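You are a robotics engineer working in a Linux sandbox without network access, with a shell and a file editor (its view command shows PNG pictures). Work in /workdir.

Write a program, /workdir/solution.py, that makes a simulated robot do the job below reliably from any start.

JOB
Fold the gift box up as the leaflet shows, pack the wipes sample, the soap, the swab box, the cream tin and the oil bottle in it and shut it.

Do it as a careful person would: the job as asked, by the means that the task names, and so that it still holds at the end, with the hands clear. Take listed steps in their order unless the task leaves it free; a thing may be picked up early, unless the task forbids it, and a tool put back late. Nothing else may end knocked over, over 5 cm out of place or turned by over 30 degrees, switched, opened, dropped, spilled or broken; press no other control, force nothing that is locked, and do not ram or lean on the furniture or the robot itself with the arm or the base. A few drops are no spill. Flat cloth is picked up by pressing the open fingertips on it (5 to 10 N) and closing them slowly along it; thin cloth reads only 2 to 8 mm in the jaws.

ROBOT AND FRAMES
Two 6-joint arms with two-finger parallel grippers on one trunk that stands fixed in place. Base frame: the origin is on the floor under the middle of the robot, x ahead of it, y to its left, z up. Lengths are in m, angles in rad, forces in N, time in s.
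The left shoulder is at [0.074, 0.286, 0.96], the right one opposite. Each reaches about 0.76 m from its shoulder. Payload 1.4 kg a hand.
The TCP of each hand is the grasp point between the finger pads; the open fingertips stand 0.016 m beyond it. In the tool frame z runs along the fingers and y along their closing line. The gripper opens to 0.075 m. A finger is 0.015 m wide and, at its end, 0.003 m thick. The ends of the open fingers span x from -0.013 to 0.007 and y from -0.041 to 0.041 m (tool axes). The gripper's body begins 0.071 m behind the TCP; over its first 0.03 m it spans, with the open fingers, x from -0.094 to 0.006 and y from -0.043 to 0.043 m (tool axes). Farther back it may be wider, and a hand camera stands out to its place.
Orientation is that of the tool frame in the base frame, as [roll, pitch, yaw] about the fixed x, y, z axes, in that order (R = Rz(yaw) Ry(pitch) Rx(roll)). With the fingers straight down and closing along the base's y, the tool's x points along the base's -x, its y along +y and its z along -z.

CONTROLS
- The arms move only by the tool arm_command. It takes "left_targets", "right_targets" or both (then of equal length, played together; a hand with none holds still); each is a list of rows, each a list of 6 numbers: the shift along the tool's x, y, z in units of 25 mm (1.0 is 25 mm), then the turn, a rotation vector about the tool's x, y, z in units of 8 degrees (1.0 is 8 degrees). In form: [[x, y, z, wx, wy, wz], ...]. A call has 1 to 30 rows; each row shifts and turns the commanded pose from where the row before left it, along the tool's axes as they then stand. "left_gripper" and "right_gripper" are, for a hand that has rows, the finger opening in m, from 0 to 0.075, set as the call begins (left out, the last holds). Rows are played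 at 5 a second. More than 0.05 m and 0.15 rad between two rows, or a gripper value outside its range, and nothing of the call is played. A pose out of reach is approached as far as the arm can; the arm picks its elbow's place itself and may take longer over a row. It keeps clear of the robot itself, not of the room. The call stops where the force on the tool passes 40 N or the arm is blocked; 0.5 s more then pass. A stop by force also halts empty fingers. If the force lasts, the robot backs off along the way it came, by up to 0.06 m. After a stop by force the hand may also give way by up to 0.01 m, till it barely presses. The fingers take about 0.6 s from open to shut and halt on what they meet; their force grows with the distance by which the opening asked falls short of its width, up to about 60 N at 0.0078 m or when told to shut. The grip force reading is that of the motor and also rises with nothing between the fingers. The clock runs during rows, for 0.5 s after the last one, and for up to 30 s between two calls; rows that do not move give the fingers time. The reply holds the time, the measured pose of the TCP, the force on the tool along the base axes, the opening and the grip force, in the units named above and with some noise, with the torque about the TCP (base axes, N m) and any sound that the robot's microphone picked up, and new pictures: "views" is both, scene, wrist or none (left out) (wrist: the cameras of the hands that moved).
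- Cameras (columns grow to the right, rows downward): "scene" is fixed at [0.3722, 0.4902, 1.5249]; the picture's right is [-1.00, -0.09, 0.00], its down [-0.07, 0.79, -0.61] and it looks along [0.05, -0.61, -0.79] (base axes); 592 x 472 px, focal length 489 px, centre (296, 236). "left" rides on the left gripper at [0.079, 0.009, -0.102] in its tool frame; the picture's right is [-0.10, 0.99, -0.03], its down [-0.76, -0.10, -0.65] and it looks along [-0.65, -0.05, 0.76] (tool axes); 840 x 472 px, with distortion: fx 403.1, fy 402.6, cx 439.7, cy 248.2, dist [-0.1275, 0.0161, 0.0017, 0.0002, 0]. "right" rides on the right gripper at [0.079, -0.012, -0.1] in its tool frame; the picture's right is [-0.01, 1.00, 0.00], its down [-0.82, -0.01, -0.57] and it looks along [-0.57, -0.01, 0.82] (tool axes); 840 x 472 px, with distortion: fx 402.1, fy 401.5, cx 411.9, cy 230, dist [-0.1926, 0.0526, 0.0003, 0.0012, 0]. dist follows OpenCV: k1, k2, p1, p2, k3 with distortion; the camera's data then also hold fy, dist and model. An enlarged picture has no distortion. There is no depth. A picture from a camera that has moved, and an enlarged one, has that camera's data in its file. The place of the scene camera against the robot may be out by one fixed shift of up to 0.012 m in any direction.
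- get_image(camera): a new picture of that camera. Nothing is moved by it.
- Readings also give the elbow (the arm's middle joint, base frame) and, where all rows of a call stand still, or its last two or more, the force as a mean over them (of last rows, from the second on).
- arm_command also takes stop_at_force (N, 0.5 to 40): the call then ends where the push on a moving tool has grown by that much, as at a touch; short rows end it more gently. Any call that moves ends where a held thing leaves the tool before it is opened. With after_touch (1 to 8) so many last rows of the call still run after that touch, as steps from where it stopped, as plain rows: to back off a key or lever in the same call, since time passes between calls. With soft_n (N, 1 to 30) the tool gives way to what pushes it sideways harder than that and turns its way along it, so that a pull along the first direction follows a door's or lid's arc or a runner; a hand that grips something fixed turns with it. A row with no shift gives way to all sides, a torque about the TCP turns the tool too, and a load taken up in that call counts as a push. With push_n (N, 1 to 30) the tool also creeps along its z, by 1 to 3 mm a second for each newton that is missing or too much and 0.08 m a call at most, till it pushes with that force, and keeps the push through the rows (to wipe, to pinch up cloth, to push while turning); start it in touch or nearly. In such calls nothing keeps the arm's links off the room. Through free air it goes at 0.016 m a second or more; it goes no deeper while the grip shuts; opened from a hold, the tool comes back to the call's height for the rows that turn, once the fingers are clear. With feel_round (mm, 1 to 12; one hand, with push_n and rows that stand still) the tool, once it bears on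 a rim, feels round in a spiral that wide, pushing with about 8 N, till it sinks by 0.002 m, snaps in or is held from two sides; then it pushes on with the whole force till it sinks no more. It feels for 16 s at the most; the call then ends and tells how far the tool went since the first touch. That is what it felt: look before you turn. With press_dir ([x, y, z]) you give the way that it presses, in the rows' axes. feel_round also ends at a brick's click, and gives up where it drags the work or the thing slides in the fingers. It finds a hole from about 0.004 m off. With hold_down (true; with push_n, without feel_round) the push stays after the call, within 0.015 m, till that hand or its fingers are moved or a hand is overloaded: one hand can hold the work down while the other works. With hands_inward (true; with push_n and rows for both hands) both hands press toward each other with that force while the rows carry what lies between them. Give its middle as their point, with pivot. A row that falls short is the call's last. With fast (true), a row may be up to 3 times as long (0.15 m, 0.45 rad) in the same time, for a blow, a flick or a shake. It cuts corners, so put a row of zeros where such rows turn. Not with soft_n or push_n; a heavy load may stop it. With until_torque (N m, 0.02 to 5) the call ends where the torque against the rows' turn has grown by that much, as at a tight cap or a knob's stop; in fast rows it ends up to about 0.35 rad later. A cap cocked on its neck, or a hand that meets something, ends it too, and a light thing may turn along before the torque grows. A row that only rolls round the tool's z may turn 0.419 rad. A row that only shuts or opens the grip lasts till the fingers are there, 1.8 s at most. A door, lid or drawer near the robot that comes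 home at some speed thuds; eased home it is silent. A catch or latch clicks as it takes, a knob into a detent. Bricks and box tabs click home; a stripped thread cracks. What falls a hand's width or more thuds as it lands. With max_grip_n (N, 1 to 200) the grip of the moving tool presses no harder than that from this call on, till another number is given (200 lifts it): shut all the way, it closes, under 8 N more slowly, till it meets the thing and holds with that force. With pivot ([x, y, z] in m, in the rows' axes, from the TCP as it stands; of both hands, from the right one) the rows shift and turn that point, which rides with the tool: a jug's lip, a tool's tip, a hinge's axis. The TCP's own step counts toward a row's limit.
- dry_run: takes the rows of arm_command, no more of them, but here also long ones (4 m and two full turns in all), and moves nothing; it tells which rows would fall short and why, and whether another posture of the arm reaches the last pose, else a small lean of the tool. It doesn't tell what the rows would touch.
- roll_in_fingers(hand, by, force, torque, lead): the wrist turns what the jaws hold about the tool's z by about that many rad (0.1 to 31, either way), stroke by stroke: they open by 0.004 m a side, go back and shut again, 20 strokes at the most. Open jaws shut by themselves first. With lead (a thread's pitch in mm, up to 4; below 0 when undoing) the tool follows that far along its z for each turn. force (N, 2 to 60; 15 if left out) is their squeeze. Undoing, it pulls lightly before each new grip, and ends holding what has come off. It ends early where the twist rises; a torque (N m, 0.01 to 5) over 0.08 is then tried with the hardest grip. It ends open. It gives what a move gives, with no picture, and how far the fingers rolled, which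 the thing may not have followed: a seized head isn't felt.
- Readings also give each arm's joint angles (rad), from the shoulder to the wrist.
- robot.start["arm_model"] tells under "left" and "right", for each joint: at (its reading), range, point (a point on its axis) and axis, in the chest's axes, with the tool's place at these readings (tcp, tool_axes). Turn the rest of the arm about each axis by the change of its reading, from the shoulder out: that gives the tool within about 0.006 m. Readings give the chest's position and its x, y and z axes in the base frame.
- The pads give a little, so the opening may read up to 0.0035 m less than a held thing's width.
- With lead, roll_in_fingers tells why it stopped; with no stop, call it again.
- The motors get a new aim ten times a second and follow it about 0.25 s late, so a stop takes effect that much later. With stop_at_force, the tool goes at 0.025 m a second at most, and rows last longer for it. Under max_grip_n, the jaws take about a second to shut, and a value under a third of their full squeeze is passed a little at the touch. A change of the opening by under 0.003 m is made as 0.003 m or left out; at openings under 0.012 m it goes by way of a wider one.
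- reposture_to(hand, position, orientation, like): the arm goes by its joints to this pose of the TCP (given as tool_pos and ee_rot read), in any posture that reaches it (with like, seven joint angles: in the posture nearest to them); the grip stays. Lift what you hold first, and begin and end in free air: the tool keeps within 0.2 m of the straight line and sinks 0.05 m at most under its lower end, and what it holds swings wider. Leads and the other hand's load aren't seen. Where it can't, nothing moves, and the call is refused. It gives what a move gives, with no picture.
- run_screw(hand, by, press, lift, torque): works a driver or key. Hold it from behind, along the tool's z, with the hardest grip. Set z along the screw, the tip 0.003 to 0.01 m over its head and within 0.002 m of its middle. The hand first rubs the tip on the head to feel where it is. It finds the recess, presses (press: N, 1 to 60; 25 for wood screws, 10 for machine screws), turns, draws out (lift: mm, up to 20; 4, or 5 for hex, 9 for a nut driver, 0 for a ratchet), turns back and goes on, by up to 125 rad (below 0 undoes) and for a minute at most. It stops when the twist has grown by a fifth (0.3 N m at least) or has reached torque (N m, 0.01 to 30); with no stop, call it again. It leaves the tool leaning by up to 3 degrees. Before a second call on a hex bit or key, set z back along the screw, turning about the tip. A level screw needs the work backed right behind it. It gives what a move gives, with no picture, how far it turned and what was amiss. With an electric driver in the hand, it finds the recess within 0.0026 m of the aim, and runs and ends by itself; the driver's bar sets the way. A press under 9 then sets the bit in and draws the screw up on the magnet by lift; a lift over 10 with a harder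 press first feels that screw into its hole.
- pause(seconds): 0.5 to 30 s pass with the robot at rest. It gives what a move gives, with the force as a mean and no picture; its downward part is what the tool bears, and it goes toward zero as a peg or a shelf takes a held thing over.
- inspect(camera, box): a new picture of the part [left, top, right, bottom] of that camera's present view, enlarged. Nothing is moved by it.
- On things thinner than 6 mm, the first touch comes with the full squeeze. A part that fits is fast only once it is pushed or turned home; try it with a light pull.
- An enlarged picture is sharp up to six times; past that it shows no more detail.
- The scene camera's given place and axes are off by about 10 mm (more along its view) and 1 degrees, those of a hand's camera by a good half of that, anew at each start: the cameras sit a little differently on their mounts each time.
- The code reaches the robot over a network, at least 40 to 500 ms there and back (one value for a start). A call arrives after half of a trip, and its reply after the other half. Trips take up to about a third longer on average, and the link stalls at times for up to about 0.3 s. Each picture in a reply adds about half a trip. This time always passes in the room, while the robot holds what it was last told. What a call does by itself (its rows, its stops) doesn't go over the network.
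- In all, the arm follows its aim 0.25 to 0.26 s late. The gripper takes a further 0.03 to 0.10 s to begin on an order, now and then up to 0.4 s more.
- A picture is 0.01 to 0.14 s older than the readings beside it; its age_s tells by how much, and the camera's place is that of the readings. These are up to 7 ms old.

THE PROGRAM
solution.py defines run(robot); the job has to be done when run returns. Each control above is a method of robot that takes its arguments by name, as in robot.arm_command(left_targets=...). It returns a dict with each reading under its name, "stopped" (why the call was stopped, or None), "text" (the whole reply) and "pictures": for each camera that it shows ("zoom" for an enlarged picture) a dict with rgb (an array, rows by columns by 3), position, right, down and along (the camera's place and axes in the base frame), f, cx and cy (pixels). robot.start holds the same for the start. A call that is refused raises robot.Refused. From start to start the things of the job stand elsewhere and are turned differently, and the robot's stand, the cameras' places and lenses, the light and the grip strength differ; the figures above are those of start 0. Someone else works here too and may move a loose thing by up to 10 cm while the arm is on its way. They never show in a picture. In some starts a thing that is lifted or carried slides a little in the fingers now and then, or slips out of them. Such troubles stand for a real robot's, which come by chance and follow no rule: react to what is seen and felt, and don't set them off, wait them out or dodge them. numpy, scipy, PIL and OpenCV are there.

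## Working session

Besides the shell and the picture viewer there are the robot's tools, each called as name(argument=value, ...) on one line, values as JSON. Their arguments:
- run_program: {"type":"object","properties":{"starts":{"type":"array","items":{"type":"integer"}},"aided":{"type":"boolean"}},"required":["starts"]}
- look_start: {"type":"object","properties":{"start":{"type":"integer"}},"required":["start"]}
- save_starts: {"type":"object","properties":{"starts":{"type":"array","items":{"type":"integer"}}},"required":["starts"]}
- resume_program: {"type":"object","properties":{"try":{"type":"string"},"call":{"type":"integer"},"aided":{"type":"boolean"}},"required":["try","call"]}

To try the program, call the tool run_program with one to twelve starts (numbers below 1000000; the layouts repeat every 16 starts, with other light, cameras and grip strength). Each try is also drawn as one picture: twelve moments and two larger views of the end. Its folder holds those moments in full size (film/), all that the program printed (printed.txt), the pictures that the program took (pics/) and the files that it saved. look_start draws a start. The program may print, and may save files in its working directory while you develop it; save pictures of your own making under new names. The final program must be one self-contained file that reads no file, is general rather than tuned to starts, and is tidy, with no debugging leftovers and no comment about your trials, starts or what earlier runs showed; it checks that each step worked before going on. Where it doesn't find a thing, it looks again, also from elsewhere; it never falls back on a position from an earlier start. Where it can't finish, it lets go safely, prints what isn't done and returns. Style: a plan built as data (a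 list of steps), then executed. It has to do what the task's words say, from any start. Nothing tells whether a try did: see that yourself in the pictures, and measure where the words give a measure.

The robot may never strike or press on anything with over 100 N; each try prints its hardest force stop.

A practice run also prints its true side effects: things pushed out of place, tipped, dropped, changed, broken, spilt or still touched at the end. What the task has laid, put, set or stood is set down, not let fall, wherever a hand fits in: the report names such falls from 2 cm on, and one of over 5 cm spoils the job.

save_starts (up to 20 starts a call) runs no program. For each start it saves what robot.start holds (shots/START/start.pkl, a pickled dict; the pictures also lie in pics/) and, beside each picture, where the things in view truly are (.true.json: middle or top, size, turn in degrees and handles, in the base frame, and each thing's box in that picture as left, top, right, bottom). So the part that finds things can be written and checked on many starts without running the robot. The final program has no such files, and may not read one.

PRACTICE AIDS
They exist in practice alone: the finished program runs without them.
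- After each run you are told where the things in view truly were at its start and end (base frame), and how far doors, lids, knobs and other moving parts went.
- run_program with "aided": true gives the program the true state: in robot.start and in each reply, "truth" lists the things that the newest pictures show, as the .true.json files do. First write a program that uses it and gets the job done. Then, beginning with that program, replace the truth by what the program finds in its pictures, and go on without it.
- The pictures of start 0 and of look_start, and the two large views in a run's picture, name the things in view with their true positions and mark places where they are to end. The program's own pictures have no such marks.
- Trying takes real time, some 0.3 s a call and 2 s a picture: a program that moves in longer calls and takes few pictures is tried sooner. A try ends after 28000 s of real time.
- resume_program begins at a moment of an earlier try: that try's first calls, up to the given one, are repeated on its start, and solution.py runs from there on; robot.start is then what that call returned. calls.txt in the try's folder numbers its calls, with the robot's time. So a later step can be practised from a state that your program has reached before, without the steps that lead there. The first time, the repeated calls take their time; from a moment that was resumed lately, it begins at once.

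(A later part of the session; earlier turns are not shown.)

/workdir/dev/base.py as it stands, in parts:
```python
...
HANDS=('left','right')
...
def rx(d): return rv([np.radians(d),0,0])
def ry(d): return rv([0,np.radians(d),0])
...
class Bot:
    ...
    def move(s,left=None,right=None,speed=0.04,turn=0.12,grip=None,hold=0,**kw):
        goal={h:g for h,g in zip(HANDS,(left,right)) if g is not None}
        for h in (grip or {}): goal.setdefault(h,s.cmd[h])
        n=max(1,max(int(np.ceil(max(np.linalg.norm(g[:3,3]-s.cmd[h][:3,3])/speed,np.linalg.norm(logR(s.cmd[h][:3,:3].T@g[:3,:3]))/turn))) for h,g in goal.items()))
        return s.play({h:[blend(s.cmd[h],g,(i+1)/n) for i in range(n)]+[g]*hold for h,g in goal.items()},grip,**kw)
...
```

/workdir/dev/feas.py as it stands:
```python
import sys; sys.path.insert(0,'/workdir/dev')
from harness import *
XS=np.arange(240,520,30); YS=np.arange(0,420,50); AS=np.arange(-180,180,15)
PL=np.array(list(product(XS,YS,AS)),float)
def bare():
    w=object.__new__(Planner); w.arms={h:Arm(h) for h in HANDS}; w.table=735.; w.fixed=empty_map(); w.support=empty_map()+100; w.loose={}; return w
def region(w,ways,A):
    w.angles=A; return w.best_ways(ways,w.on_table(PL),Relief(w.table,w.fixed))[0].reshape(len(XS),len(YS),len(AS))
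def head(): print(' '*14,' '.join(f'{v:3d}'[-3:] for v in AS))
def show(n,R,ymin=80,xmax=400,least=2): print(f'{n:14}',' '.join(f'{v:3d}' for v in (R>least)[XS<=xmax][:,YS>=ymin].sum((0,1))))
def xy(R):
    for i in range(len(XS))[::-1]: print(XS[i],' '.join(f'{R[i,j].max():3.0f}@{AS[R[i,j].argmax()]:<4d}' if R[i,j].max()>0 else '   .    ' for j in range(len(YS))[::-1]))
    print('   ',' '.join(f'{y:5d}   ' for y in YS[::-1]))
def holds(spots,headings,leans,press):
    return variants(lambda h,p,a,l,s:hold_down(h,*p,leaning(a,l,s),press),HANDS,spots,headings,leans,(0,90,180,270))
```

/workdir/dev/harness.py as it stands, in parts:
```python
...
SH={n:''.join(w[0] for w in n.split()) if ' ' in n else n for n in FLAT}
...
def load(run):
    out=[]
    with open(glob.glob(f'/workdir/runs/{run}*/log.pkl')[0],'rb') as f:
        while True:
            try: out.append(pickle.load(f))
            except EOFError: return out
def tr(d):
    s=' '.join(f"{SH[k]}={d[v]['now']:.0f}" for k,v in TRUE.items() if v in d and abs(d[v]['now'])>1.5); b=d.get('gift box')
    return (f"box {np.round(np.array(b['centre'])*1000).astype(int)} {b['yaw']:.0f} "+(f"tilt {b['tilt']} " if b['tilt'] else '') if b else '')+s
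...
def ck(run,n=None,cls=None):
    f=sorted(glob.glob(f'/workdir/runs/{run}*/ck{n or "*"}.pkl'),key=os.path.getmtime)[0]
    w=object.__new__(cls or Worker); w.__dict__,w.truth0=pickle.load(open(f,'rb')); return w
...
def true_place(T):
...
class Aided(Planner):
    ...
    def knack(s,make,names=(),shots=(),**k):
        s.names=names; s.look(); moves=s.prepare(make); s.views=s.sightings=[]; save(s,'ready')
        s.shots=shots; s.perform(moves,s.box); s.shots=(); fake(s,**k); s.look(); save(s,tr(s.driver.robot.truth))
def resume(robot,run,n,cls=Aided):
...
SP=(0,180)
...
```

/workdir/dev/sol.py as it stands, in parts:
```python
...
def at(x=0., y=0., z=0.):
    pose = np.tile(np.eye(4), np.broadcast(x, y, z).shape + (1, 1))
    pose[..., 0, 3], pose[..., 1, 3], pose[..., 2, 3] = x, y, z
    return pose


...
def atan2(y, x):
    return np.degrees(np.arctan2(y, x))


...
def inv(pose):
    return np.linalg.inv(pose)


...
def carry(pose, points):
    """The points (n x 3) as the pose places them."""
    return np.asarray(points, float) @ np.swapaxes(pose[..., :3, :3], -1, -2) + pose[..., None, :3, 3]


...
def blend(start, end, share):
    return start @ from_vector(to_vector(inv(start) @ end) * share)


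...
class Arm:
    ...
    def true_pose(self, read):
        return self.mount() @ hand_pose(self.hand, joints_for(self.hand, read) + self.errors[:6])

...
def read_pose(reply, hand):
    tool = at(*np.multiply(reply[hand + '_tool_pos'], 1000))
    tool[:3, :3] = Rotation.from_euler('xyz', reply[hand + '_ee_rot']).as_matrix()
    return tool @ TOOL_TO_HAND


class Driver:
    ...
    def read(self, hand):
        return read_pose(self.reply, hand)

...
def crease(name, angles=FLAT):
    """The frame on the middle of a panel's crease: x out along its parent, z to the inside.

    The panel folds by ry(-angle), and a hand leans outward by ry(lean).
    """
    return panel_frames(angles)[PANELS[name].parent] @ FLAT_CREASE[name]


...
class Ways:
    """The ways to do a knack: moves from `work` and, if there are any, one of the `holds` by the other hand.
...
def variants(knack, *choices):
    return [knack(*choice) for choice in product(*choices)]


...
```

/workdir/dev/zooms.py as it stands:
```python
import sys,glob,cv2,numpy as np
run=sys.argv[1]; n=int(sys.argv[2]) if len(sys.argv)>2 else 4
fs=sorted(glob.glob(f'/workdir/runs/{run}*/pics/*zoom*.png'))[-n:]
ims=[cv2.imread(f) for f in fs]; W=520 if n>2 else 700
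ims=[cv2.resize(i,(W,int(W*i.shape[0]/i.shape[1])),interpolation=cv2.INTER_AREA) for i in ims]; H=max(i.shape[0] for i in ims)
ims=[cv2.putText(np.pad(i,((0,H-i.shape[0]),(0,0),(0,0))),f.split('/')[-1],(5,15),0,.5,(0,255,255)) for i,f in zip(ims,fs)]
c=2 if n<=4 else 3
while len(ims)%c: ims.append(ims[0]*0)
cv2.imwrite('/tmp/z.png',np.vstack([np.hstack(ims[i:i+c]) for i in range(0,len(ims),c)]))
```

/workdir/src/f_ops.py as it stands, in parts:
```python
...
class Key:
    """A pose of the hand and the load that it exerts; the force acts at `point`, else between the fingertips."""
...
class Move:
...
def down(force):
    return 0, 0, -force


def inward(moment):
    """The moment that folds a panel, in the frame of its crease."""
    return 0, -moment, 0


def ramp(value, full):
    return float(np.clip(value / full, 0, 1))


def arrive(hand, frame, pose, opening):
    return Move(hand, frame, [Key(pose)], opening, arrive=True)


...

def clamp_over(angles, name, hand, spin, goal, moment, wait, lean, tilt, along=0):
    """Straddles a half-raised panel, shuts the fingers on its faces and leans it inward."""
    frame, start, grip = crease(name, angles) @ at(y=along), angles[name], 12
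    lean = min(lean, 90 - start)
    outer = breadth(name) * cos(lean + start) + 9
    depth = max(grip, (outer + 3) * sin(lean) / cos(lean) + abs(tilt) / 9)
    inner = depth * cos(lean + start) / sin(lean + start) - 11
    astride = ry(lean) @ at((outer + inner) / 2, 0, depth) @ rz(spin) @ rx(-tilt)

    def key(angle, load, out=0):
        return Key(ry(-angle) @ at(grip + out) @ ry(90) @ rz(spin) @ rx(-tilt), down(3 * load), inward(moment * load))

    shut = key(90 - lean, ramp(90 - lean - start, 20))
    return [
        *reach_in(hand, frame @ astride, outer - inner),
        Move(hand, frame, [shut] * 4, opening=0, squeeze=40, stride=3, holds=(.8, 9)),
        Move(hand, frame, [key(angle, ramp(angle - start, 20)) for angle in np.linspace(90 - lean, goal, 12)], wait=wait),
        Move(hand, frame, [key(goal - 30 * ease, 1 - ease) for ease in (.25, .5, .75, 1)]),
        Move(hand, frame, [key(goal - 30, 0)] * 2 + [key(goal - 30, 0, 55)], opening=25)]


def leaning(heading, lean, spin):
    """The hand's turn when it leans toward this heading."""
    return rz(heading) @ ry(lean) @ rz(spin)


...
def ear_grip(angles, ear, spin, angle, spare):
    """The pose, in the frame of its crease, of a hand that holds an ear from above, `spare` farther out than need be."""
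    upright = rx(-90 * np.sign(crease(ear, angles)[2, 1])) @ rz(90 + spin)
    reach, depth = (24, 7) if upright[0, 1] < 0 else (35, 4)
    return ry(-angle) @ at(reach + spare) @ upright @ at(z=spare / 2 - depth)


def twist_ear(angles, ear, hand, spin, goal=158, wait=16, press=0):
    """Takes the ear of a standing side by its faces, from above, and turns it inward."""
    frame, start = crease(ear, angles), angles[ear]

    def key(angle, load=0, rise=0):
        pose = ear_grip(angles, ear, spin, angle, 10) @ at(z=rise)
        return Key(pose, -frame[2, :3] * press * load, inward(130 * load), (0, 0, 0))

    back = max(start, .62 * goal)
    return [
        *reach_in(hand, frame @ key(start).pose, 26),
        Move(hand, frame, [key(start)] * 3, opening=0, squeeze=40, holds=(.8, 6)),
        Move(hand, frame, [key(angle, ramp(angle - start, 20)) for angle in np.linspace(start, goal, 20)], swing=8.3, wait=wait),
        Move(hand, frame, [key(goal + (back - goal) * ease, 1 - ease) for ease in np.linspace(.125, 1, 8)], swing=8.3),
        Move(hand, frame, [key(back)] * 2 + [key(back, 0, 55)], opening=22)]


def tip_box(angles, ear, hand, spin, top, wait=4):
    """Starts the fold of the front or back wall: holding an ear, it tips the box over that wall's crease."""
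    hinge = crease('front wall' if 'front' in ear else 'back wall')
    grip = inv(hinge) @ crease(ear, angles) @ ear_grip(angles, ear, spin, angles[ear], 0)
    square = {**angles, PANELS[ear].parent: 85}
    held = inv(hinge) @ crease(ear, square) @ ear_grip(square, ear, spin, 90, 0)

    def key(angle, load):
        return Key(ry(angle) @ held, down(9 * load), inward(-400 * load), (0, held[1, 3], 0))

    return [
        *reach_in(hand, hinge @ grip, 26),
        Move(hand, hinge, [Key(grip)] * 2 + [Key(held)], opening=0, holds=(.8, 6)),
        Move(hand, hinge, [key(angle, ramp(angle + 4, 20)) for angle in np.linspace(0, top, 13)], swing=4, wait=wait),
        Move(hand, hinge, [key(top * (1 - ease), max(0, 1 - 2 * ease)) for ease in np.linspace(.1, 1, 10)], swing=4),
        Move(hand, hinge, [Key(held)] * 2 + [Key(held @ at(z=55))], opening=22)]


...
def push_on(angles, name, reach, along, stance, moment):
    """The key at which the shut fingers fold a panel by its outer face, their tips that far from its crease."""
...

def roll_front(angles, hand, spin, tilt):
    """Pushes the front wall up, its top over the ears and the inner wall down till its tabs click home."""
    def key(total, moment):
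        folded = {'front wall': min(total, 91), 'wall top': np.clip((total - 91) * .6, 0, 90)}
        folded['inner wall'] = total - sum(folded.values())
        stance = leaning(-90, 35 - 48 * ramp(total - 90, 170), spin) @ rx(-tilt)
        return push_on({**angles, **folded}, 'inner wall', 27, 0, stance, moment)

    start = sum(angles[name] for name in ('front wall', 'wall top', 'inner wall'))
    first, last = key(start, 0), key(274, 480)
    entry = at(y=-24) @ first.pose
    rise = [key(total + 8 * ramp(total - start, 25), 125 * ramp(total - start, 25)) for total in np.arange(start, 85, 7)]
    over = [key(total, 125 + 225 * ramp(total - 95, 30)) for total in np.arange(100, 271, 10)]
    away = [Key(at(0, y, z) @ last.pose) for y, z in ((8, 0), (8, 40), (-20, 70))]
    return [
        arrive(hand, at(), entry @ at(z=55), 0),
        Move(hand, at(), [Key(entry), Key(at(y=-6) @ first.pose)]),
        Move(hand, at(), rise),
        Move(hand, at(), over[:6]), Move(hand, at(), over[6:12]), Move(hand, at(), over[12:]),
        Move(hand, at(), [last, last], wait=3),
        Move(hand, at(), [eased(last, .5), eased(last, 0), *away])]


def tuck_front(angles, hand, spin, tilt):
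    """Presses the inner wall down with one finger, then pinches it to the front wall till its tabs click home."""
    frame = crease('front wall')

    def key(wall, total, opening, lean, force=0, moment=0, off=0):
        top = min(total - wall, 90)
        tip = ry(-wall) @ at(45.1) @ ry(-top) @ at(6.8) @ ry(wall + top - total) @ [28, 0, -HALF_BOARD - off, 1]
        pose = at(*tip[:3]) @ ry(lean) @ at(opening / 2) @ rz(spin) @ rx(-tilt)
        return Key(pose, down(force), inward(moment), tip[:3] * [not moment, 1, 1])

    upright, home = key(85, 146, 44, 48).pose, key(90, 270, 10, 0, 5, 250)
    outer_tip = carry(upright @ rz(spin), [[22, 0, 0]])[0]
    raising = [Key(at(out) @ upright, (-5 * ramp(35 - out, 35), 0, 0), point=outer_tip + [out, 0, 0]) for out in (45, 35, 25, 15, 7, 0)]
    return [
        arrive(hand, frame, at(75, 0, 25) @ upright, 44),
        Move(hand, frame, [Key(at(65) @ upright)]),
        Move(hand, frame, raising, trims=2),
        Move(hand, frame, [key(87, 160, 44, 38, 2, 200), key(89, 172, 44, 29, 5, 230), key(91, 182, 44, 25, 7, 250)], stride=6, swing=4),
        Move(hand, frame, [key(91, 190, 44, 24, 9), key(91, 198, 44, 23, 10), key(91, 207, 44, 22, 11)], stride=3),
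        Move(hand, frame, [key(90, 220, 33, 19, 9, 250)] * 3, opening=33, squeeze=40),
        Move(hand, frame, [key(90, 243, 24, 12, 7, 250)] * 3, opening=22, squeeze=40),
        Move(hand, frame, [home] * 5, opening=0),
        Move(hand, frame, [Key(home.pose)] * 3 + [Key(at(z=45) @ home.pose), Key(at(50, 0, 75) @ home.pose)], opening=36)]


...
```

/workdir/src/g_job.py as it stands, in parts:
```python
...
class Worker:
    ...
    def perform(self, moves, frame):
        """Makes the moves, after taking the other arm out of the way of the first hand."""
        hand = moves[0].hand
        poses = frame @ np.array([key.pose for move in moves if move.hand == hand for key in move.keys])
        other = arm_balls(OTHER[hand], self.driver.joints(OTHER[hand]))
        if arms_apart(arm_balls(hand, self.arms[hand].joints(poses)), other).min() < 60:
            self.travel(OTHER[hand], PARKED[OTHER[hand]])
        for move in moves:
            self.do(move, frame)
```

resume_program(try="043_start11", call=231, aided=true)

```text
start 11: the program ran to its end; ended at 645 s after 21 calls; force stops 0; side effects: none; picture: runs/044_start11/film.png
truly, at the start (base frame, m): gift box middle [0.465, 0.118, 0.733], turned 4.0 degrees; wipes sample middle [0.37, -0.156, 0.742], turned -147.0 degrees; gift box inside top [0.465, 0.12, 0.734], turned 4.0 degrees; soap middle [0.539, -0.197, 0.741], turned 61.0 degrees; swab box middle [0.269, -0.135, 0.74], turned -178.0 degrees; cream tin middle [0.5, -0.087, 0.74], turned 157.0 degrees; oil bottle middle [0.271, 0.061, 0.74], turned -46.0 degrees; gift box left side middle [0.322, 0.107, 0.733], turned to -0.0 degrees (shut 90.0, open 0.0); gift box left front ear middle [0.329, 0.018, 0.733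], turned to -0.0 degrees (shut 90.0, open 0.0); gift box left back ear middle [0.315, 0.193, 0.733], turned to 0.0 degrees (shut 90.0, open 0.0); gift box front wall middle [0.472, 0.031, 0.733], turned to -0.1 degrees (shut 90.0, open 0.0); gift box back wall middle [0.459, 0.204, 0.733], turned to -0.0 degrees (shut 90.0, open 0.0); gift box wall top middle [0.474, 0.006, 0.733], turned to 0.0 degrees (shut 90.0, open 0.0); gift box left lid wing middle [0.319, 0.278, 0.733], turned to 0.0 degrees (shut 90.0, open 0.0); gift box inner wall middle [0.476, -0.02, 0.733], turned to 0.0 degrees (shut 90.0, open 0.0); gift box lid middle [0.452, 0.286, 0.733], turned to 0.1 degrees (shut 90.0, open 0.0)
truly, at the end (base frame, m): gift box middle [0.368, 0.183, 0.733], turned 13.0 degrees; wipes sample middle [0.37, -0.156, 0.742], turned -147.0 degrees; gift box inside top [0.368, 0.185, 0.734], turned 13.0 degrees; soap middle [0.539, -0.197, 0.741], turned 61.0 degrees; swab box middle [0.269, -0.135, 0.74], turned -178.0 degrees; cream tin middle [0.5, -0.087, 0.74], turned 157.0 degrees; oil bottle middle [0.444, -0.236, 0.74], turned 0.0 degrees; gift box inner wall middle [0.387, 0.1, 0.796], turned to 1.4 degrees (shut 90.0, open 0.0); gift box wall top middle [0.389, 0.094, 0.771], turned to 53.0 degrees (shut 90.0, open 0.0); gift box back wall middle [0.349, 0.268, 0.733], turned to 0.0 degrees (shut 90.0, open 0.0); gift box front wall middle [0.386, 0.107, 0.75], turned to 50.8 degrees (shut 90.0, open 0.0); gift box left back ear middle [0.257, 0.219, 0.759], turned to 93.0 degrees (shut 90.0, open 0.0); gift box right back ear middle [0.453, 0.263, 0.759], turned to 93.2 degrees (shut 90.0, open 0.0); gift box lid middle [0.331, 0.347, 0.733], turned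 to -0.0 degrees (shut 90.0, open 0.0); gift box left front ear middle [0.287, 0.103, 0.76], turned to 91.0 degrees (shut 90.0, open 0.0); gift box right front ear middle [0.476, 0.147, 0.76], turned to 92.2 degrees (shut 90.0, open 0.0)
truly, parts that move: gift box left side turns from 90 (shut) to 0 (open) degrees: -0 at the start, -0 to 92.2 on the way, 80.3 at the end; gift box left front ear turns from 90 (shut) to 0 (open) degrees: -0 at the start, -0 to 118.8 on the way, 91 at the end; gift box left back ear turns from 90 (shut) to 0 (open) degrees: 0 at the start, 0 to 93.2 on the way, 93 at the end; gift box front wall turns from 90 (shut) to 0 (open) degrees: -0.1 at the start, -0.1 to 90.9 on the way, 50.8 at the end; gift box back wall turns from 90 (shut) to 0 (open) degrees: -0 at the start, -0 to -0 on the way, 0 at the end; gift box wall top turns from 90 (shut) to 0 (open) degrees: 0 at the start, 0 to 97.2 on the way, 53 at the end; gift box left lid wing turns from 90 (shut) to 0 (open) degrees: 0 at the start, 0 to 0 on the way, 0 at the end; gift box inner wall turns from 90 (shut) to 0 (open) degrees: 0 at the start, 0 to 14.1 on the way, 1.4 at the end
```

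```bash
cd /workdir && dev/o; python dev/zooms.py 044 4
```

```text
== 044_start11
ck 232 ready t 611.9
235 1 r d[-1 0 2] 0deg F [0 0 0] o44.0 g0 fw=51 wt=53 iw=1 ls=80 lfe=91 lbe=93 rs=81 rfe=92 rbe=93 (368, 183, 733, 13, 0)
237 3 l d[1 6 -2] 1deg F [-1 -1 -17] o0.0 g44
240 4 r d[-2 8 14] 6deg F [2 2 -4] o43.9 g0 fw=82
242 5 r d[4 -4 -3] 4deg F [1 0 -11] o44.4 g2 fw=75 wt=97 iw=7 ls=90 lfe=111 rfe=111
243 6 r d[3 -1 7] 5deg F [3 2 -17] o44.5 g3
245 7 r d[3 3 12] 6deg F [4 2 -17] o35.0 g11 wt=96 iw=9 lfe=112
246 8 r d[3 9 17] 8deg F [4 3 -16] o33.7 g32 fw=78 wt=93 iw=14 ls=92 lfe=114 rfe=114
248 9 r d[-1 -37 -18] 4deg F [0 2 -10] o0.0 g44 fw=41 wt=73 iw=2 ls=80 lfe=91 rfe=92
250 10 r d[6 -18 -20] 0deg F [-2 0 0] o36.0 g0 fw=51 wt=53
251 11 l d[-1 1 -3] 1deg F [0 1 1] o0.0 g44
ck 252 box [368 183 733] 13 fw=51 wt=53 ls=80 lfe=91 lbe=93 rs=81 rfe=92 rbe=93 t 645.2
```

View /tmp/z.png

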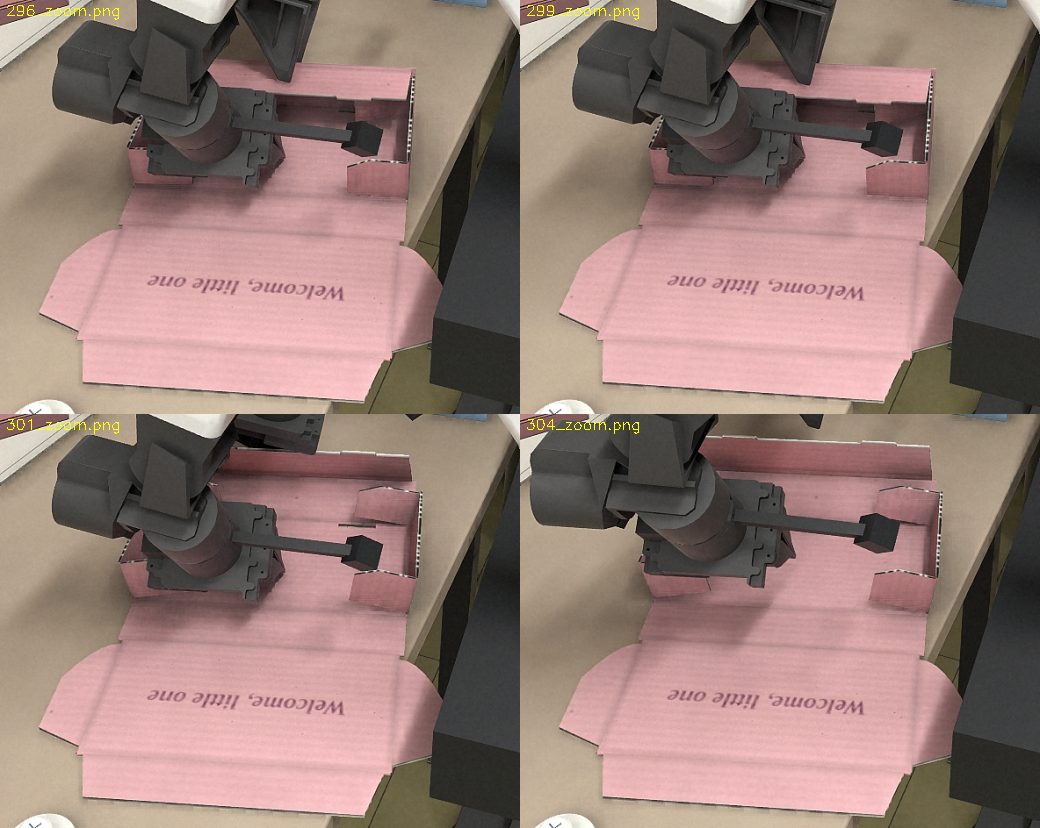

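```bash
cd /workdir && cat > dev/calls.py <<'E'
import sys; sys.path.insert(0,'/workdir/dev')
from harness import *
run,a,b=sys.argv[1],int(sys.argv[2]),int(sys.argv[3]); w=ck(run,None,Aided); T=dict(w.truth0)
for e in load(run):
    for t in e['r'].get('truth') or []: T[t['name']]=dict(t,_n=e['n'])
    if a<=e['n']<=b and e['name']=='arm_command':
        h='left' if 'left_targets' in e['kw'] else 'right'; r=e['r']; B=at(z=w.table)@w.fix@true_place(T); H=inv(B)@w.arms[h].true_pose(read_pose(r,h)); o=r[h+'_opening']*500
        print(e['n'],h[0],len(e['kw'][h+'_targets']),'tips',*np.round(carry(H,[[-o,0,0],[o,0,0]])).astype(int),'F',np.round(-B[:3,:3].T@r[h+'_ft_force']).astype(int),f"g{r[h+'_grip_force']:.0f}",tr(T))
E
python dev/calls.py 044 233 250
```

```text
233 l 13 tips [-77 350 252] [-133  400  252] F [ 0 -1  0] g0 box [368 174 733] 12 fw=56 wt=55 ls=80 lfe=91 lbe=93 rs=81 rfe=92 rbe=93
234 r 9 tips [  -5 -154   57] [  -5 -125   89] F [2 0 0] g0 box [368 183 733] 13 fw=51 wt=53 ls=80 lfe=91 lbe=93 rs=81 rfe=92 rbe=93
235 r 2 tips [  -5 -145   36] [  -5 -116   69] F [0 0 0] g0 box [368 183 733] 13 fw=51 wt=53 ls=80 lfe=91 lbe=93 rs=81 rfe=92 rbe=93
236 l 12 tips [ 0 63 62] [ 0 63 62] F [ 0 -1  0] g44 box [368 183 733] 13 fw=51 wt=53 ls=80 lfe=91 lbe=93 rs=81 rfe=92 rbe=93
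237 l 10 tips [-1 19  1] [-1 19  1] F [ -1  -1 -17] g44 box [368 183 733] 13 fw=51 wt=53 ls=80 lfe=91 lbe=93 rs=81 rfe=92 rbe=93
238 r 6 tips [ -6 -67  49] [ -8 -39  83] F [ 0  2 -1] g0 box [368 183 733] 13 fw=85 wt=54 ls=80 lfe=91 lbe=93 rs=81 rfe=92 rbe=93
239 r 2 tips [ -4 -68  48] [ -6 -41  82] F [ 2  2 -3] g0 box [368 183 733] 13 fw=84 wt=53 ls=80 lfe=91 lbe=93 rs=81 rfe=92 rbe=93
240 r 2 tips [ -4 -71  47] [ -6 -44  82] F [ 2  2 -4] g0 box [368 183 733] 13 fw=82 wt=53 ls=80 lfe=91 lbe=93 rs=81 rfe=92 rbe=93
242 r 15 tips [  1 -83  24] [  1 -44  45] F [  1   0 -11] g2 box [368 183 733] 13 fw=75 wt=97 iw=7 ls=90 lfe=111 lbe=93 rs=81 rfe=111 rbe=93
243 r 14 tips [  0 -83  23] [  0 -44  44] F [  3   1 -17] g3 box [368 183 733] 13 fw=76 wt=97 iw=8 ls=90 lfe=111 lbe=93 rs=81 rfe=111 rbe=93
245 r 3 tips [  0 -74  29] [  0 -42  43] F [  3   1 -17] g11 box [368 183 733] 13 fw=76 wt=96 iw=9 ls=91 lfe=112 lbe=93 rs=81 rfe=112 rbe=93
246 r 3 tips [  1 -73  31] [  0 -41  43] F [  3   2 -17] g32 box [368 183 733] 13 fw=78 wt=93 iw=14 ls=92 lfe=114 lbe=93 rs=81 rfe=114 rbe=93
248 r 6 tips [  -5 -108    1] [  -5 -108    1] F [ -1   1 -10] g44 box [368 183 733] 13 fw=41 wt=73 iw=2 ls=80 lfe=91 lbe=93 rs=81 rfe=92 rbe=93
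250 r 10 tips [   2 -157   74] [   2 -121   74] F [-2  0  0] g0 box [368 183 733] 13 fw=51 wt=53 ls=80 lfe=91 lbe=93 rs=81 rfe=92 rbe=93
```

```bash
cd /workdir
python - <<'E'
s=open('/workdir/src/f_ops.py').read()
s=s.replace("(-5 * ramp(35 - out, 35), 0, 0)","(-3 * ramp(35 - out, 35), 0, 0)").replace("raising, trims=2)","raising)")
s=s.replace("[key(87, 160, 44, 38, 2, 200), key(89, 172, 44, 29, 5, 230), key(91, 182, 44, 25, 7, 250)]","[key(87, 160, 44, 38, 2, 120), key(89, 172, 44, 29, 4, 150), key(91, 182, 44, 25, 6, 210)]")
s=s.replace('''    square = {**angles, PANELS[ear].parent: 85}
    held = inv(hinge) @ crease(ear, square) @ ear_grip(square, ear, spin, 90, 0)

    def key(angle, load):
        return Key(ry(angle) @ held, down(9 * load), inward(-400 * load), (0, held[1, 3], 0))
''','''    square = {**angles, PANELS[ear].parent: 85}
    held = inv(hinge) @ crease(ear, square) @ ear_grip(square, ear, spin, 85, 0)

    def key(angle, load):
        return Key(ry(angle) @ blend(grip, held, ramp(angle, 30)), down(9 * load), inward(-330 * load), (0, held[1, 3], 0))
''').replace("[Key(grip)] * 2 + [Key(held)]","[Key(grip)] * 3").replace("[Key(held)] * 2 + [Key(held @ at(z=55))]","[Key(grip)] * 2 + [Key(grip @ at(z=55))]")
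a=s.index("def roll_front("); b=s.index("def tuck_front(")
s=s[:a]+'''def roll_front(angles, hand, spin, tilt):
    """Pushes the front wall up and its top over the ears."""
    def key(wall, total, moment):
        folded = {**angles, 'front wall': wall, 'wall top': total - wall, 'inner wall': 0}
        return push_on(folded, 'inner wall', 22, 0, leaning(-90, 35 - 15 * ramp(total - 90, 60), spin) @ rx(-tilt), moment)

    start = min(angles['front wall'], 80)
    first = key(start, start, 0)
    entry = at(y=-30) @ first.pose
    rise = [key(wall, wall, 50 * ramp(wall - start, 25)) for wall in np.linspace(start, 95, 9)]
    over = [key(97, total, moment) for total, moment in ((110, 90), (120, 130), (130, 160), (140, 170), (150, 175), (160, 180))]
    pressed = [key(wall, total, 190) for wall, total in ((90, 168), (82, 173), (74, 177))]
    back = [key(74 - 20 * ease, 177 - 65 * ease, 190 * (1 - ease) ** 2) for ease in (.2, .4, .6, .8, 1)]
    return [
        arrive(hand, at(), entry @ at(z=55), 0),
        Move(hand, at(), [Key(entry), Key(at(y=-10) @ first.pose)]),
        Move(hand, at(), rise),
        Move(hand, at(), over, stride=8),
        Move(hand, at(), pressed, stride=5, wait=6),
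        Move(hand, at(), back + [Key(at(0, -45, 30) @ back[-1].pose)])]


'''+s[b:]
s=s.replace("    back = max(start, .62 * goal)\n","    back = max(start, .62 * goal) if goal > start else goal + 15\n")
open('/workdir/src/f_ops.py','w').write(s)
E
dev/build; cat > solution.py <<'E'
import sys; sys.path.insert(0,'/workdir/dev')
from feas import *
def run(robot):
    w=resume(robot,'042_start11',164)
    for e,g,t in (('left front ear',115,10),('right front ear',45,3)):
        w.knack(lambda A:Ways(variants(partial(twist_ear,A,e,press=3,goal=g,wait=t),HANDS,SP),moved=e),names=(e,),**{SH[e]:65})
    F=('front wall','wall top','inner wall')
    w.knack(lambda A:Ways(variants(partial(tip_box,A),('left front ear','right front ear'),HANDS,SP,[48]),rests=F),names=F,fw=23)
    w.knack(lambda A:Ways(variants(partial(roll_front,A),HANDS,SP,(-20,0,20)),holds([(0,24)],(50,90,130),[38],16),moved='front wall'),names=F,shots=(6,),fw=52,wt=53)
    w.knack(lambda A:Ways(variants(partial(tuck_front,A),HANDS,SP,(-15,0,15)),holds([(0,24)],(50,90,130),[38],15),moved='front wall'),names=F,shots=(6,9))
E
timeout 300 python dev/mock.py 11 | cut -c1-60
```

```text
ok 51 calls 157 s
ck 164 ready t 457.2
ck 171 box [389 164 733] -5 ls=80 lbe=94 rs=81 rfe=92 rbe=93
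slide left [393.7 164.9  -4.4] -> [353.7 184.9] -14 1s
ck 176 ready t 37.6
ck 183 box [389 164 733] -5 ls=80 lbe=94 rs=81 rfe=92 rbe=93
slide left [353.7 184.9 -14.4] -> [393.7 184.9] -4 1s
ck 188 ready t 67.0
ck 197 box [389 164 733] -5 ls=80 lbe=94 rs=81 rfe=92 rbe=93
ck 197 ready t 95.8
ck 207 box [389 164 733] -5 ls=80 lbe=94 rs=81 rfe=92 rbe=93
ck 207 ready t 130.0
ck 219 box [389 164 733] -5 ls=80 lbe=94 rs=81 rfe=92 rbe=93
```

resume_program(try="042_start11", call=164, aided=true)

```text
start 11: the program crashed; ended at 608 s after 58 calls; force stops 0; side effects: gift right side is still touched; picture: runs/045_start11/film.png
truly, at the start (base frame, m): gift box middle [0.465, 0.118, 0.733], turned 4.0 degrees; wipes sample middle [0.37, -0.156, 0.742], turned -147.0 degrees; gift box inside top [0.465, 0.12, 0.734], turned 4.0 degrees; soap middle [0.539, -0.197, 0.741], turned 61.0 degrees; swab box middle [0.269, -0.135, 0.74], turned -178.0 degrees; cream tin middle [0.5, -0.087, 0.74], turned 157.0 degrees; oil bottle middle [0.271, 0.061, 0.74], turned -46.0 degrees; gift box left side middle [0.322, 0.107, 0.733], turned to -0.0 degrees (shut 90.0, open 0.0); gift box left front ear middle [0.329, 0.018, 0.733], turned to -0.0 degrees (shut 90.0, open 0.0); gift box left back ear middle [0.315, 0.193, 0.733], turned to 0.0 degrees (shut 90.0, open 0.0); gift box front wall middle [0.472, 0.031, 0.733], turned to -0.1 degrees (shut 90.0, open 0.0); gift box back wall middle [0.459, 0.204, 0.733], turned to -0.0 degrees (shut 90.0, open 0.0); gift box wall top middle [0.474, 0.006, 0.733], turned to 0.0 degrees (shut 90.0, open 0.0); gift box left lid wing middle [0.319, 0.278, 0.733], turned to 0.0 degrees (shut 90.0, open 0.0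); gift box inner wall middle [0.476, -0.02, 0.733], turned to 0.0 degrees (shut 90.0, open 0.0); gift box lid middle [0.452, 0.286, 0.733], turned to 0.1 degrees (shut 90.0, open 0.0)
truly, at the end (base frame, m): gift box middle [0.369, 0.183, 0.733], turned 22.0 degrees; wipes sample middle [0.37, -0.156, 0.742], turned -147.0 degrees; gift box inside top [0.369, 0.185, 0.734], turned 22.0 degrees; soap middle [0.539, -0.197, 0.741], turned 61.0 degrees; swab box middle [0.269, -0.135, 0.74], turned -178.0 degrees; cream tin middle [0.5, -0.087, 0.74], turned 157.0 degrees; oil bottle middle [0.444, -0.236, 0.74], turned 0.0 degrees; gift box right side middle [0.495, 0.233, 0.751], turned to 52.4 degrees (shut 90.0, open 0.0); gift box right front ear middle [0.496, 0.168, 0.768], turned to 88.9 degrees (shut 90.0, open 0.0); gift box right back ear middle [0.452, 0.287, 0.766], turned to 78.7 degrees (shut 90.0, open 0.0); gift box front wall middle [0.397, 0.114, 0.753], turned to 63.1 degrees (shut 90.0, open 0.0); gift box wall top middle [0.401, 0.104, 0.777], turned to 16.3 degrees (shut 90.0, open 0.0); gift box back wall middle [0.337, 0.264, 0.733], turned to -0.0 degrees (shut 90.0, open 0.0); gift box inner wall middle [0.402, 0.1, 0.802], turned to 1.5 degrees (shut 90.0, open 0.0); gift box right lid wing middle [0.43, 0.392, 0.733], turned to 0.1 degrees (shut 90.0, open 0.0); gift box lid middle [0.307, 0.34, 0.733], turned to 0.0 degrees (shut 90.0, open 0.0)
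truly, parts that move: gift box left side turns from 90 (shut) to 0 (open) degrees: -0 at the start, -0 to 83.4 on the way, 64.6 at the end; gift box left front ear turns from 90 (shut) to 0 (open) degrees: -0 at the start, -0.8 to 147.6 on the way, 86.1 at the end; gift box left back ear turns from 90 (shut) to 0 (open) degrees: 0 at the start, 0 to 155.8 on the way, 93.2 at the end; gift box front wall turns from 90 (shut) to 0 (open) degrees: -0.1 at the start, -0.1 to 110 on the way, 63.1 at the end; gift box back wall turns from 90 (shut) to 0 (open) degrees: -0 at the start, -0.2 to 0.1 on the way, -0 at the end; gift box wall top turns from 90 (shut) to 0 (open) degrees: 0 at the start, 0 to 33.2 on the way, 16.3 at the end; gift box left lid wing turns from 90 (shut) to 0 (open) degrees: 0 at the start, 0 to 0.5 on the way, 0.5 at the end; gift box inner wall turns from 90 (shut) to 0 (open) degrees: 0 at the start, 0 to 11.1 on the way, 1.5 at the end
Traceback (most recent call last):
  File "solution.py", line 10, in run
    w.knack(lambda A:Ways(variants(partial(tuck_front,A),HANDS,SP,(-15,0,15)),holds([(0,24)],(50,90,130),[38],15),moved='front wall'),names=F,shots=(6,9))
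    ~~~~~~~^^^^^^^^^^^^^^^^^^^^^^^^^^^^^^^^^^^^^^^^^^^^^^^^^^^^^^^^^^^^^^^^^^^^^^^^^^^^^^^^^^^^^^^^^^^^^^^^^^^^^^^^^^^^^^^^^^^^^^^^^^^^^^^^^^^^^^^^^^^^^^^
  File "/workdir/dev/harness.py", line 86, in knack
    s.names=names; s.look(); moves=s.prepare(make); s.views=s.sightings=[]; save(s,'ready')
                                   ~~~~~~~~~^^^^^^
  File "/workdir/dev/sol.py", line 1383, in prepare
    self.perform(moves, self.box)
    ~~~~~~~~~~~~^^^^^^^^^^^^^^^^^
  File "/workdir/dev/harness.py", line 80, in perform
    s.i=-1; super().perform(moves,frame)
            ~~~~~~~~~~~~~~~^^^^^^^^^^^^^
  File "/workdir/dev/sol.py", line 1188, in perform
    self.do(move, frame)
    ~~~~~~~^^^^^^^^^^^^^
  File "/workdir/dev/harness.py", line 75, in do
    try: super().do(m,frame)
         ~~~~~~~~~~^^^^^^^^^
  File "/workdir/dev/sol.py", line 1178, in do
    raise Mishap('the fingers do not hold what they should')
sol.Mishap: the fingers do not hold what they should
```

```bash
cd /workdir && dev/o; python dev/zooms.py 045 4
```

```text
== 045_start11
ck 165 ready t 457.2
167 1 l d[-1 -1 2] 0deg F [0 0 -1] o26.2 g0 ls=80 lbe=94 rs=81 rfe=92 rbe=93 (389, 164, 733, -5, 0)
168 2 l d[0 -1 0] 0deg F [0 0 0] o2.2 g35
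170 3 l d[2 3 1] 1deg F [0 0 -2] o2.2 g36 lfe=110 (384, 175, 733, 0, 0)
171 4 l d[0 2 1] 1deg F [0 0 0] o2.2 g35 lfe=68
172 5 l d[-1 2 -2] 0deg F [-1 2 1] o22.3 g0 lfe=64
ck 173 box [383 176 733] 0 ls=79 lfe=64 lbe=93 rs=81 rfe=92 rbe=93 t 484.6
slide left [387.6 176.9 0.2] -> [347.6 176.9] 0 1s
176 1 l d[2 1 4] 1deg F [-2 1 0] o30.3 g0
177 2 l d[-1 0 0] 0deg F [0 0 0] o2.4 g25 rs=88
178 3 l d[2 1 0] 0deg F [-1 0 -2] o2.4 g24 (346, 179, 733, -1, 0)
179 4 l d[-2 1 -4] 1deg F [1 -2 1] o30.4 g0 rs=81
ck 180 ready t 499.4
182 1 l d[1 2 4] 0deg F [-1 0 0] o26.4 g0
183 2 l d[0 1 1] 0deg F [-1 0 0] o2.4 g35
185 3 l d[-1 2 1] 0deg F [1 0 0] o2.4 g35 rfe=45
186 4 l d[0 1 1] 0deg F [-2 1 0] o2.4 g35 rfe=60
187 5 l d[-2 0 -4] 0deg F [-1 0 0] o22.3 g0 rfe=69
ck 188 box [346 179 733] -1 ls=79 lfe=64 lbe=93 rs=81 rfe=69 rbe=93 t 519.5
slide left [350.5 179.5 -0.5] -> [390.5 179.5] 20 2s
191 1 l d[-1 -1 3] 0deg F [0 0 0] o30.3 g0
192 2 l d[-2 0 2] 0deg F [0 0 -1] o2.4 g23 rs=88
193 3 l d[-1 0 1] 1deg F [3 -2 -1] o2.4 g24 (385, 179, 733, 18, 0)
194 4 l d[-3 0 -4] 1deg F [3 -1 0] o30.4 g0 rs=81
ck 195 ready t 535.2
197 1 r d[-1 2 2] 0deg F [3 1 -1] o25.8 g0
198 2 r d[-1 2 2] 0deg F [1 0 0] o2.0 g57
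200 3 r d[-4 0 -1] 1deg F [1 2 -10] o2.0 g57 fw=48 ls=83 lfe=81 rs=78 rfe=76 rbe=73 (385, 167, 780, 22, 48)
201 4 r d[0 2 2] 1deg F [1 1 0] o2.0 g57 fw=22 ls=79 lfe=60 rbe=76 (379, 187, 733, 23, 0)
202 5 r d[-1 -1 -3] 1deg F [-1 -1 0] o21.9 g0
ck 203 box [379 187 733] 23 fw=22 ls=79 lfe=60 lbe=93 rs=78 rfe=76 rbe=76 t 558.5
ck 204 ready t 558.5
207 1 r d[-2 1 2] 0deg F [0 0 0] o0.0 g43
209 3 l d[-2 6 -1] 1deg F [-1 -2 -20] o0.0 g44
210 4 r d[-2 -4 -3] 1deg F [0 3 1] o0.0 g43 fw=85 wt=6 iw=5 lfe=88 rfe=88
211 5 r d[-2 -4 5] 1deg F [5 5 -10] o0.0 g44 fw=106 wt=14 iw=10 lfe=142 rfe=152
213 6 r d[0 14 5] 3deg F [0 -1 -9] o0.0 g43 fw=110 wt=33 iw=9 lfe=146 rfe=147 rbe=79
215 7 r d[1 1 -3] 0deg F [-2 0 0] o0.0 g44 fw=64 wt=16 iw=2 ls=65 rs=62
216 8 l d[-3 1 -2] 1deg F [-1 0 1] o0.0 g44 lfe=86 rfe=89
ck 217 box [379 186 733] 23 fw=64 wt=16 ls=65 lfe=86 lbe=93 rs=62 rfe=89 rbe=79 t 593.6
slide left [383.5 186.8 23.3] -> [363.5 166.8] 23 1s
221 1 l d[10 -2 13] 3deg F [0 0 -2] o30.1 g0 rs=46 (377, 186, 733, 22, 0)
222 2 l d[3 1 5] 1deg F [0 0 -1] o0.0 g24 rs=52 (369, 183, 733, 22, 0)
```

```bash
cd /workdir
python - <<'E'
s=open('/workdir/src/f_ops.py').read()
s=s.replace('''def clamp_over(angles, name, hand, spin, goal, moment, wait, lean, tilt, along=0):''','''def clamp_over(angles, name, goal, moment, press, wait, hand, spin, lean, tilt):''')
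s=s.replace('''    frame, start, grip = crease(name, angles) @ at(y=along), angles[name], 12
''','''    frame = crease(name, angles)
    raised = atan2(frame[2, 0], frame[2, 2])
    frame, start, grip = frame @ ry(raised), angles[name] + raised, 12
''').replace("down(3 * load), inward(moment * load))","down(press * load), inward(moment * load), (0, 0, 0))")
a=s.index("def roll_front("); b=s.index("def tuck_front(")
s=s[:a]+'''def raise_front(angles, hand, spin, tilt):
    """Pushes the front wall upright with shut fingers."""
    def key(wall, moment):
        stance = leaning(-90, 58 - 25 * ramp(wall - 20, 60), spin) @ rx(-tilt)
        return push_on({**angles, 'front wall': wall}, 'front wall', 33, 0, stance, moment)

    start = min(angles['front wall'], 60)
    entry = at(y=-40) @ key(start, 0).pose
    entry[2, 3] = max(entry[2, 3] - 3, 3)
    back = [key(86 - 36 * ease, 260 * (1 - ease) ** 2) for ease in (.25, .5, .75, 1)]
    return [
        arrive(hand, at(), at(0, -20, 45) @ entry, 0),
        Move(hand, at(), [Key(at(z=8) @ entry), Key(entry)]),
        Move(hand, at(), [Key(at(y=38) @ entry)] + [key(wall, 260 * ramp(wall - start, 22)) for wall in np.linspace(start + 5, 86, 12)], wait=8),
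        Move(hand, at(), back + [Key(at(0, -45, 15) @ back[-1].pose)])]


'''+s[b:]
s=s.replace("        top = min(total - wall, 90)\n","        top = np.clip(total - wall - 85, 10, 90)\n")
open('/workdir/src/f_ops.py','w').write(s)
s=open('/workdir/src/g_job.py').read()
s=s.replace('''other).min() < 60:
''','''other).min() < 60 or (
                other[0, 2] < self.table + 190 and all(move.hand == hand for move in moves)):
''')
open('/workdir/src/g_job.py','w').write(s)
E
dev/build; cat > solution.py <<'E'
import sys; sys.path.insert(0,'/workdir/dev')
from feas import *
def run(robot):
    w=resume(robot,'045_start11',195)
    F=('front wall','wall top','inner wall')
    w.knack(lambda A:Ways(variants(partial(tip_box,A),('left front ear','right front ear'),HANDS,SP,[48]),rests=F),names=F,fw=23)
    w.knack(lambda A:Ways(variants(partial(clamp_over,A,'inner wall',132,320,6.5,12),HANDS,SP,[35],(0,-15,15)),moved='front wall',rests=F[:1]),names=F,shots=(3,),iw=65)
    H=holds([(0,24)],(50,90,130),[38],16)
    w.knack(lambda A:Ways(variants(partial(raise_front,A),HANDS,SP,(-15,0,15)),H,moved='front wall'),names=F,fw=52)
    w.knack(lambda A:Ways(variants(partial(tuck_front,A),HANDS,SP,(-15,0,15)),H,moved='front wall'),names=F,shots=(6,9))
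E
timeout 300 python dev/mock.py 11 | cut -c1-60
```

```text
ok 39 calls 142 s
ck 195 ready t 535.2
ck 203 box [385 179 733] 18 ls=79 lfe=64 lbe=93 rs=81 rfe=70
slide left [389.5 179.9  18.7] -> [389.5 179.9] -11 1s
ck 209 ready t 45.0
ck 216 box [385 179 733] 18 ls=79 lfe=64 lbe=93 rs=81 rfe=70
ck 216 ready t 76.00000000000001
ck 225 box [385 179 733] 18 ls=79 lfe=64 lbe=93 rs=81 rfe=70
ck 225 ready t 110.39999999999999
ck 237 box [385 179 733] 18 ls=79 lfe=64 lbe=93 rs=81 rfe=70
```

resume_program(try="045_start11", call=195, aided=true)

```text
start 11: the program crashed; ended at 596 s after 22 calls; force stops 0; side effects: gift inner is still touched; picture: runs/046_start11/film.png
truly, at the start (base frame, m): gift box middle [0.465, 0.118, 0.733], turned 4.0 degrees; wipes sample middle [0.37, -0.156, 0.742], turned -147.0 degrees; gift box inside top [0.465, 0.12, 0.734], turned 4.0 degrees; soap middle [0.539, -0.197, 0.741], turned 61.0 degrees; swab box middle [0.269, -0.135, 0.74], turned -178.0 degrees; cream tin middle [0.5, -0.087, 0.74], turned 157.0 degrees; oil bottle middle [0.271, 0.061, 0.74], turned -46.0 degrees; gift box left side middle [0.322, 0.107, 0.733], turned to -0.0 degrees (shut 90.0, open 0.0); gift box left front ear middle [0.329, 0.018, 0.733], turned to -0.0 degrees (shut 90.0, open 0.0); gift box left back ear middle [0.315, 0.193, 0.733], turned to 0.0 degrees (shut 90.0, open 0.0); gift box front wall middle [0.472, 0.031, 0.733], turned to -0.1 degrees (shut 90.0, open 0.0); gift box back wall middle [0.459, 0.204, 0.733], turned to -0.0 degrees (shut 90.0, open 0.0); gift box wall top middle [0.474, 0.006, 0.733], turned to 0.0 degrees (shut 90.0, open 0.0); gift box left lid wing middle [0.319, 0.278, 0.733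], turned to 0.0 degrees (shut 90.0, open 0.0); gift box inner wall middle [0.476, -0.02, 0.733], turned to 0.0 degrees (shut 90.0, open 0.0); gift box lid middle [0.452, 0.286, 0.733], turned to 0.1 degrees (shut 90.0, open 0.0)
truly, at the end (base frame, m): gift box middle [0.379, 0.23, 0.741], turned -9.0 degrees; wipes sample middle [0.37, -0.156, 0.742], turned -147.0 degrees; gift box inside top [0.379, 0.231, 0.743], turned -9.0 degrees; soap middle [0.539, -0.197, 0.741], turned 61.0 degrees; swab box middle [0.269, -0.135, 0.74], turned -178.0 degrees; cream tin middle [0.5, -0.087, 0.74], turned 157.0 degrees; oil bottle middle [0.444, -0.236, 0.74], turned 0.0 degrees; gift box inner wall middle [0.357, 0.095, 0.741], turned to 14.1 degrees (shut 90.0, open 0.0); gift box wall top middle [0.361, 0.119, 0.735], turned to -1.8 degrees (shut 90.0, open 0.0); gift box front wall middle [0.365, 0.145, 0.734], turned to 10.1 degrees (shut 90.0, open 0.0); gift box left front ear middle [0.267, 0.17, 0.758], turned to 63.1 degrees (shut 90.0, open 0.0); gift box right front ear middle [0.464, 0.145, 0.759], turned to 75.4 degrees (shut 90.0, open 0.0); gift box left side middle [0.254, 0.247, 0.763], turned to 79.0 degrees (shut 90.0, open 0.0); gift box right side middle [0.502, 0.208, 0.763], turned to 80.6 degrees (shut 90.0, open 0.0); gift box left back ear middle [0.288, 0.3, 0.775], turned to 93.1 degrees (shut 90.0, open 0.0); gift box right back ear middle [0.486, 0.269, 0.774], turned to 93.2 degrees (shut 90.0, open 0.0)
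truly, parts that move: gift box left side turns from 90 (shut) to 0 (open) degrees: -0 at the start, -0 to 85.6 on the way, 79 at the end; gift box left front ear turns from 90 (shut) to 0 (open) degrees: -0 at the start, -0.8 to 109.9 on the way, 63.1 at the end; gift box left back ear turns from 90 (shut) to 0 (open) degrees: 0 at the start, 0 to 93.5 on the way, 93.1 at the end; gift box front wall turns from 90 (shut) to 0 (open) degrees: -0.1 at the start, -0.1 to 47.8 on the way, 10.1 at the end; gift box back wall turns from 90 (shut) to 0 (open) degrees: -0 at the start, -0.3 to 0.1 on the way, -0 at the end; gift box wall top turns from 90 (shut) to 0 (open) degrees: 0 at the start, -1.8 to 12.7 on the way, -1.8 at the end; gift box left lid wing turns from 90 (shut) to 0 (open) degrees: 0 at the start, 0 to 0.5 on the way, 0.5 at the end; gift box inner wall turns from 90 (shut) to 0 (open) degrees: 0 at the start, 0 to 16.9 on the way, 14.1 at the end
Traceback (most recent call last):
  File "solution.py", line 7, in run
    w.knack(lambda A:Ways(variants(partial(clamp_over,A,'inner wall',132,320,6.5,12),HANDS,SP,[35],(0,-15,15)),moved='front wall',rests=F[:1]),names=F,shots=(3,),iw=65)
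    ~~~~~~~^^^^^^^^^^^^^^^^^^^^^^^^^^^^^^^^^^^^^^^^^^^^^^^^^^^^^^^^^^^^^^^^^^^^^^^^^^^^^^^^^^^^^^^^^^^^^^^^^^^^^^^^^^^^^^^^^^^^^^^^^^^^^^^^^^^^^^^^^^^^^^^^^^^^^^^^^^^^^
  File "/workdir/dev/harness.py", line 87, in knack
    s.shots=shots; s.perform(moves,s.box); s.shots=(); fake(s,**k); s.look(); save(s,tr(s.driver.robot.truth))
                   ~~~~~~~~~^^^^^^^^^^^^^
  File "/workdir/dev/harness.py", line 80, in perform
    s.i=-1; super().perform(moves,frame)
            ~~~~~~~~~~~~~~~^^^^^^^^^^^^^
  File "/workdir/dev/sol.py", line 1186, in perform
    self.do(move, frame)
    ~~~~~~~^^^^^^^^^^^^^
  File "/workdir/dev/harness.py", line 75, in do
    try: super().do(m,frame)
         ~~~~~~~~~~^^^^^^^^^
  File "/workdir/dev/sol.py", line 1166, in do
    self.follow(move, keys, move.opening)
    ~~~~~~~~~~~^^^^^^^^^^^^^^^^^^^^^^^^^^
  File "/workdir/dev/sol.py", line 1158, in follow
    self.driver.play(move.hand, self.driver.rows_through(move.hand, poses, move.stride, move.swing), opening, move.squeeze)
    ~~~~~~~~~~~~~~~~^^^^^^^^^^^^^^^^^^^^^^^^^^^^^^^^^^^^^^^^^^^^^^^^^^^^^^^^^^^^^^^^^^^^^^^^^^^^^^^^^^^^^^^^^^^^^^^^^^^^^^^
  File "/workdir/dev/sol.py", line 255, in play
    raise Mishap(f"a move ended early ({self.reply['stopped'] or short[0]})")
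sol.Mishap: a move ended early (stopped in row 17 (left hand): the held thing left the tool; the commanded pose is now the measured one)
```

```bash
cd /workdir && dev/o; python dev/zooms.py 046 4
```

```text
== 046_start11
ck 196 ready t 535.2
199 1 r d[-2 1 3] 0deg F [1 0 0] o25.8 g0 ls=79 lfe=64 lbe=93 rs=81 rfe=70 rbe=93 (385, 179, 733, 18, 0)
200 2 r d[-1 2 2] 0deg F [0 -1 -2] o2.0 g57
202 3 r d[-3 0 -1] 2deg F [0 1 -8] o2.0 g58 fw=48 ls=86 lfe=83 rs=77 rfe=76 (392, 160, 780, 18, 48)
203 4 r d[0 0 2] 0deg F [0 1 -2] o2.0 g57 fw=24 ls=79 lfe=63 (386, 180, 733, 19, 0)
204 5 r d[-1 0 -4] 0deg F [1 0 1] o21.9 g0
ck 205 box [386 180 733] 19 fw=24 ls=79 lfe=63 lbe=93 rs=77 rfe=76 rbe=93 t 563.0
slide left [390.5 180.9 19.7] -> [390.5 180.9] -10 1s
209 1 l d[0 1 5] 0deg F [-2 0 1] o29.6 g0
210 2 l d[0 1 2] 0deg F [-1 0 -1] o2.4 g24 fw=20 rs=87
211 3 l d[-1 3 2] 1deg F [-1 0 -2] o2.4 g24 (384, 180, 733, -9, 0)
212 4 l d[-2 2 -5] 1deg F [1 -1 0] o30.4 g0 rs=81
ck 213 ready t 583.2
215 1 l d[-2 -3 2] 1deg F [0 1 0] o25.3 g0
216 2 l d[-4 -9 -6] 2deg F [0 1 -5] o4.6 g37 fw=12 wt=13 iw=17 (384, 197, 744, -9, 10)
217 3 l d[-16 2 -11] 23deg F [1 1 -1] o0.7 g0 fw=10 wt=-2 iw=14 (379, 230, 741, -9, 7) stopped in row 17 (left hand): the held thing left the tool; the commanded pose is now the measured one
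```

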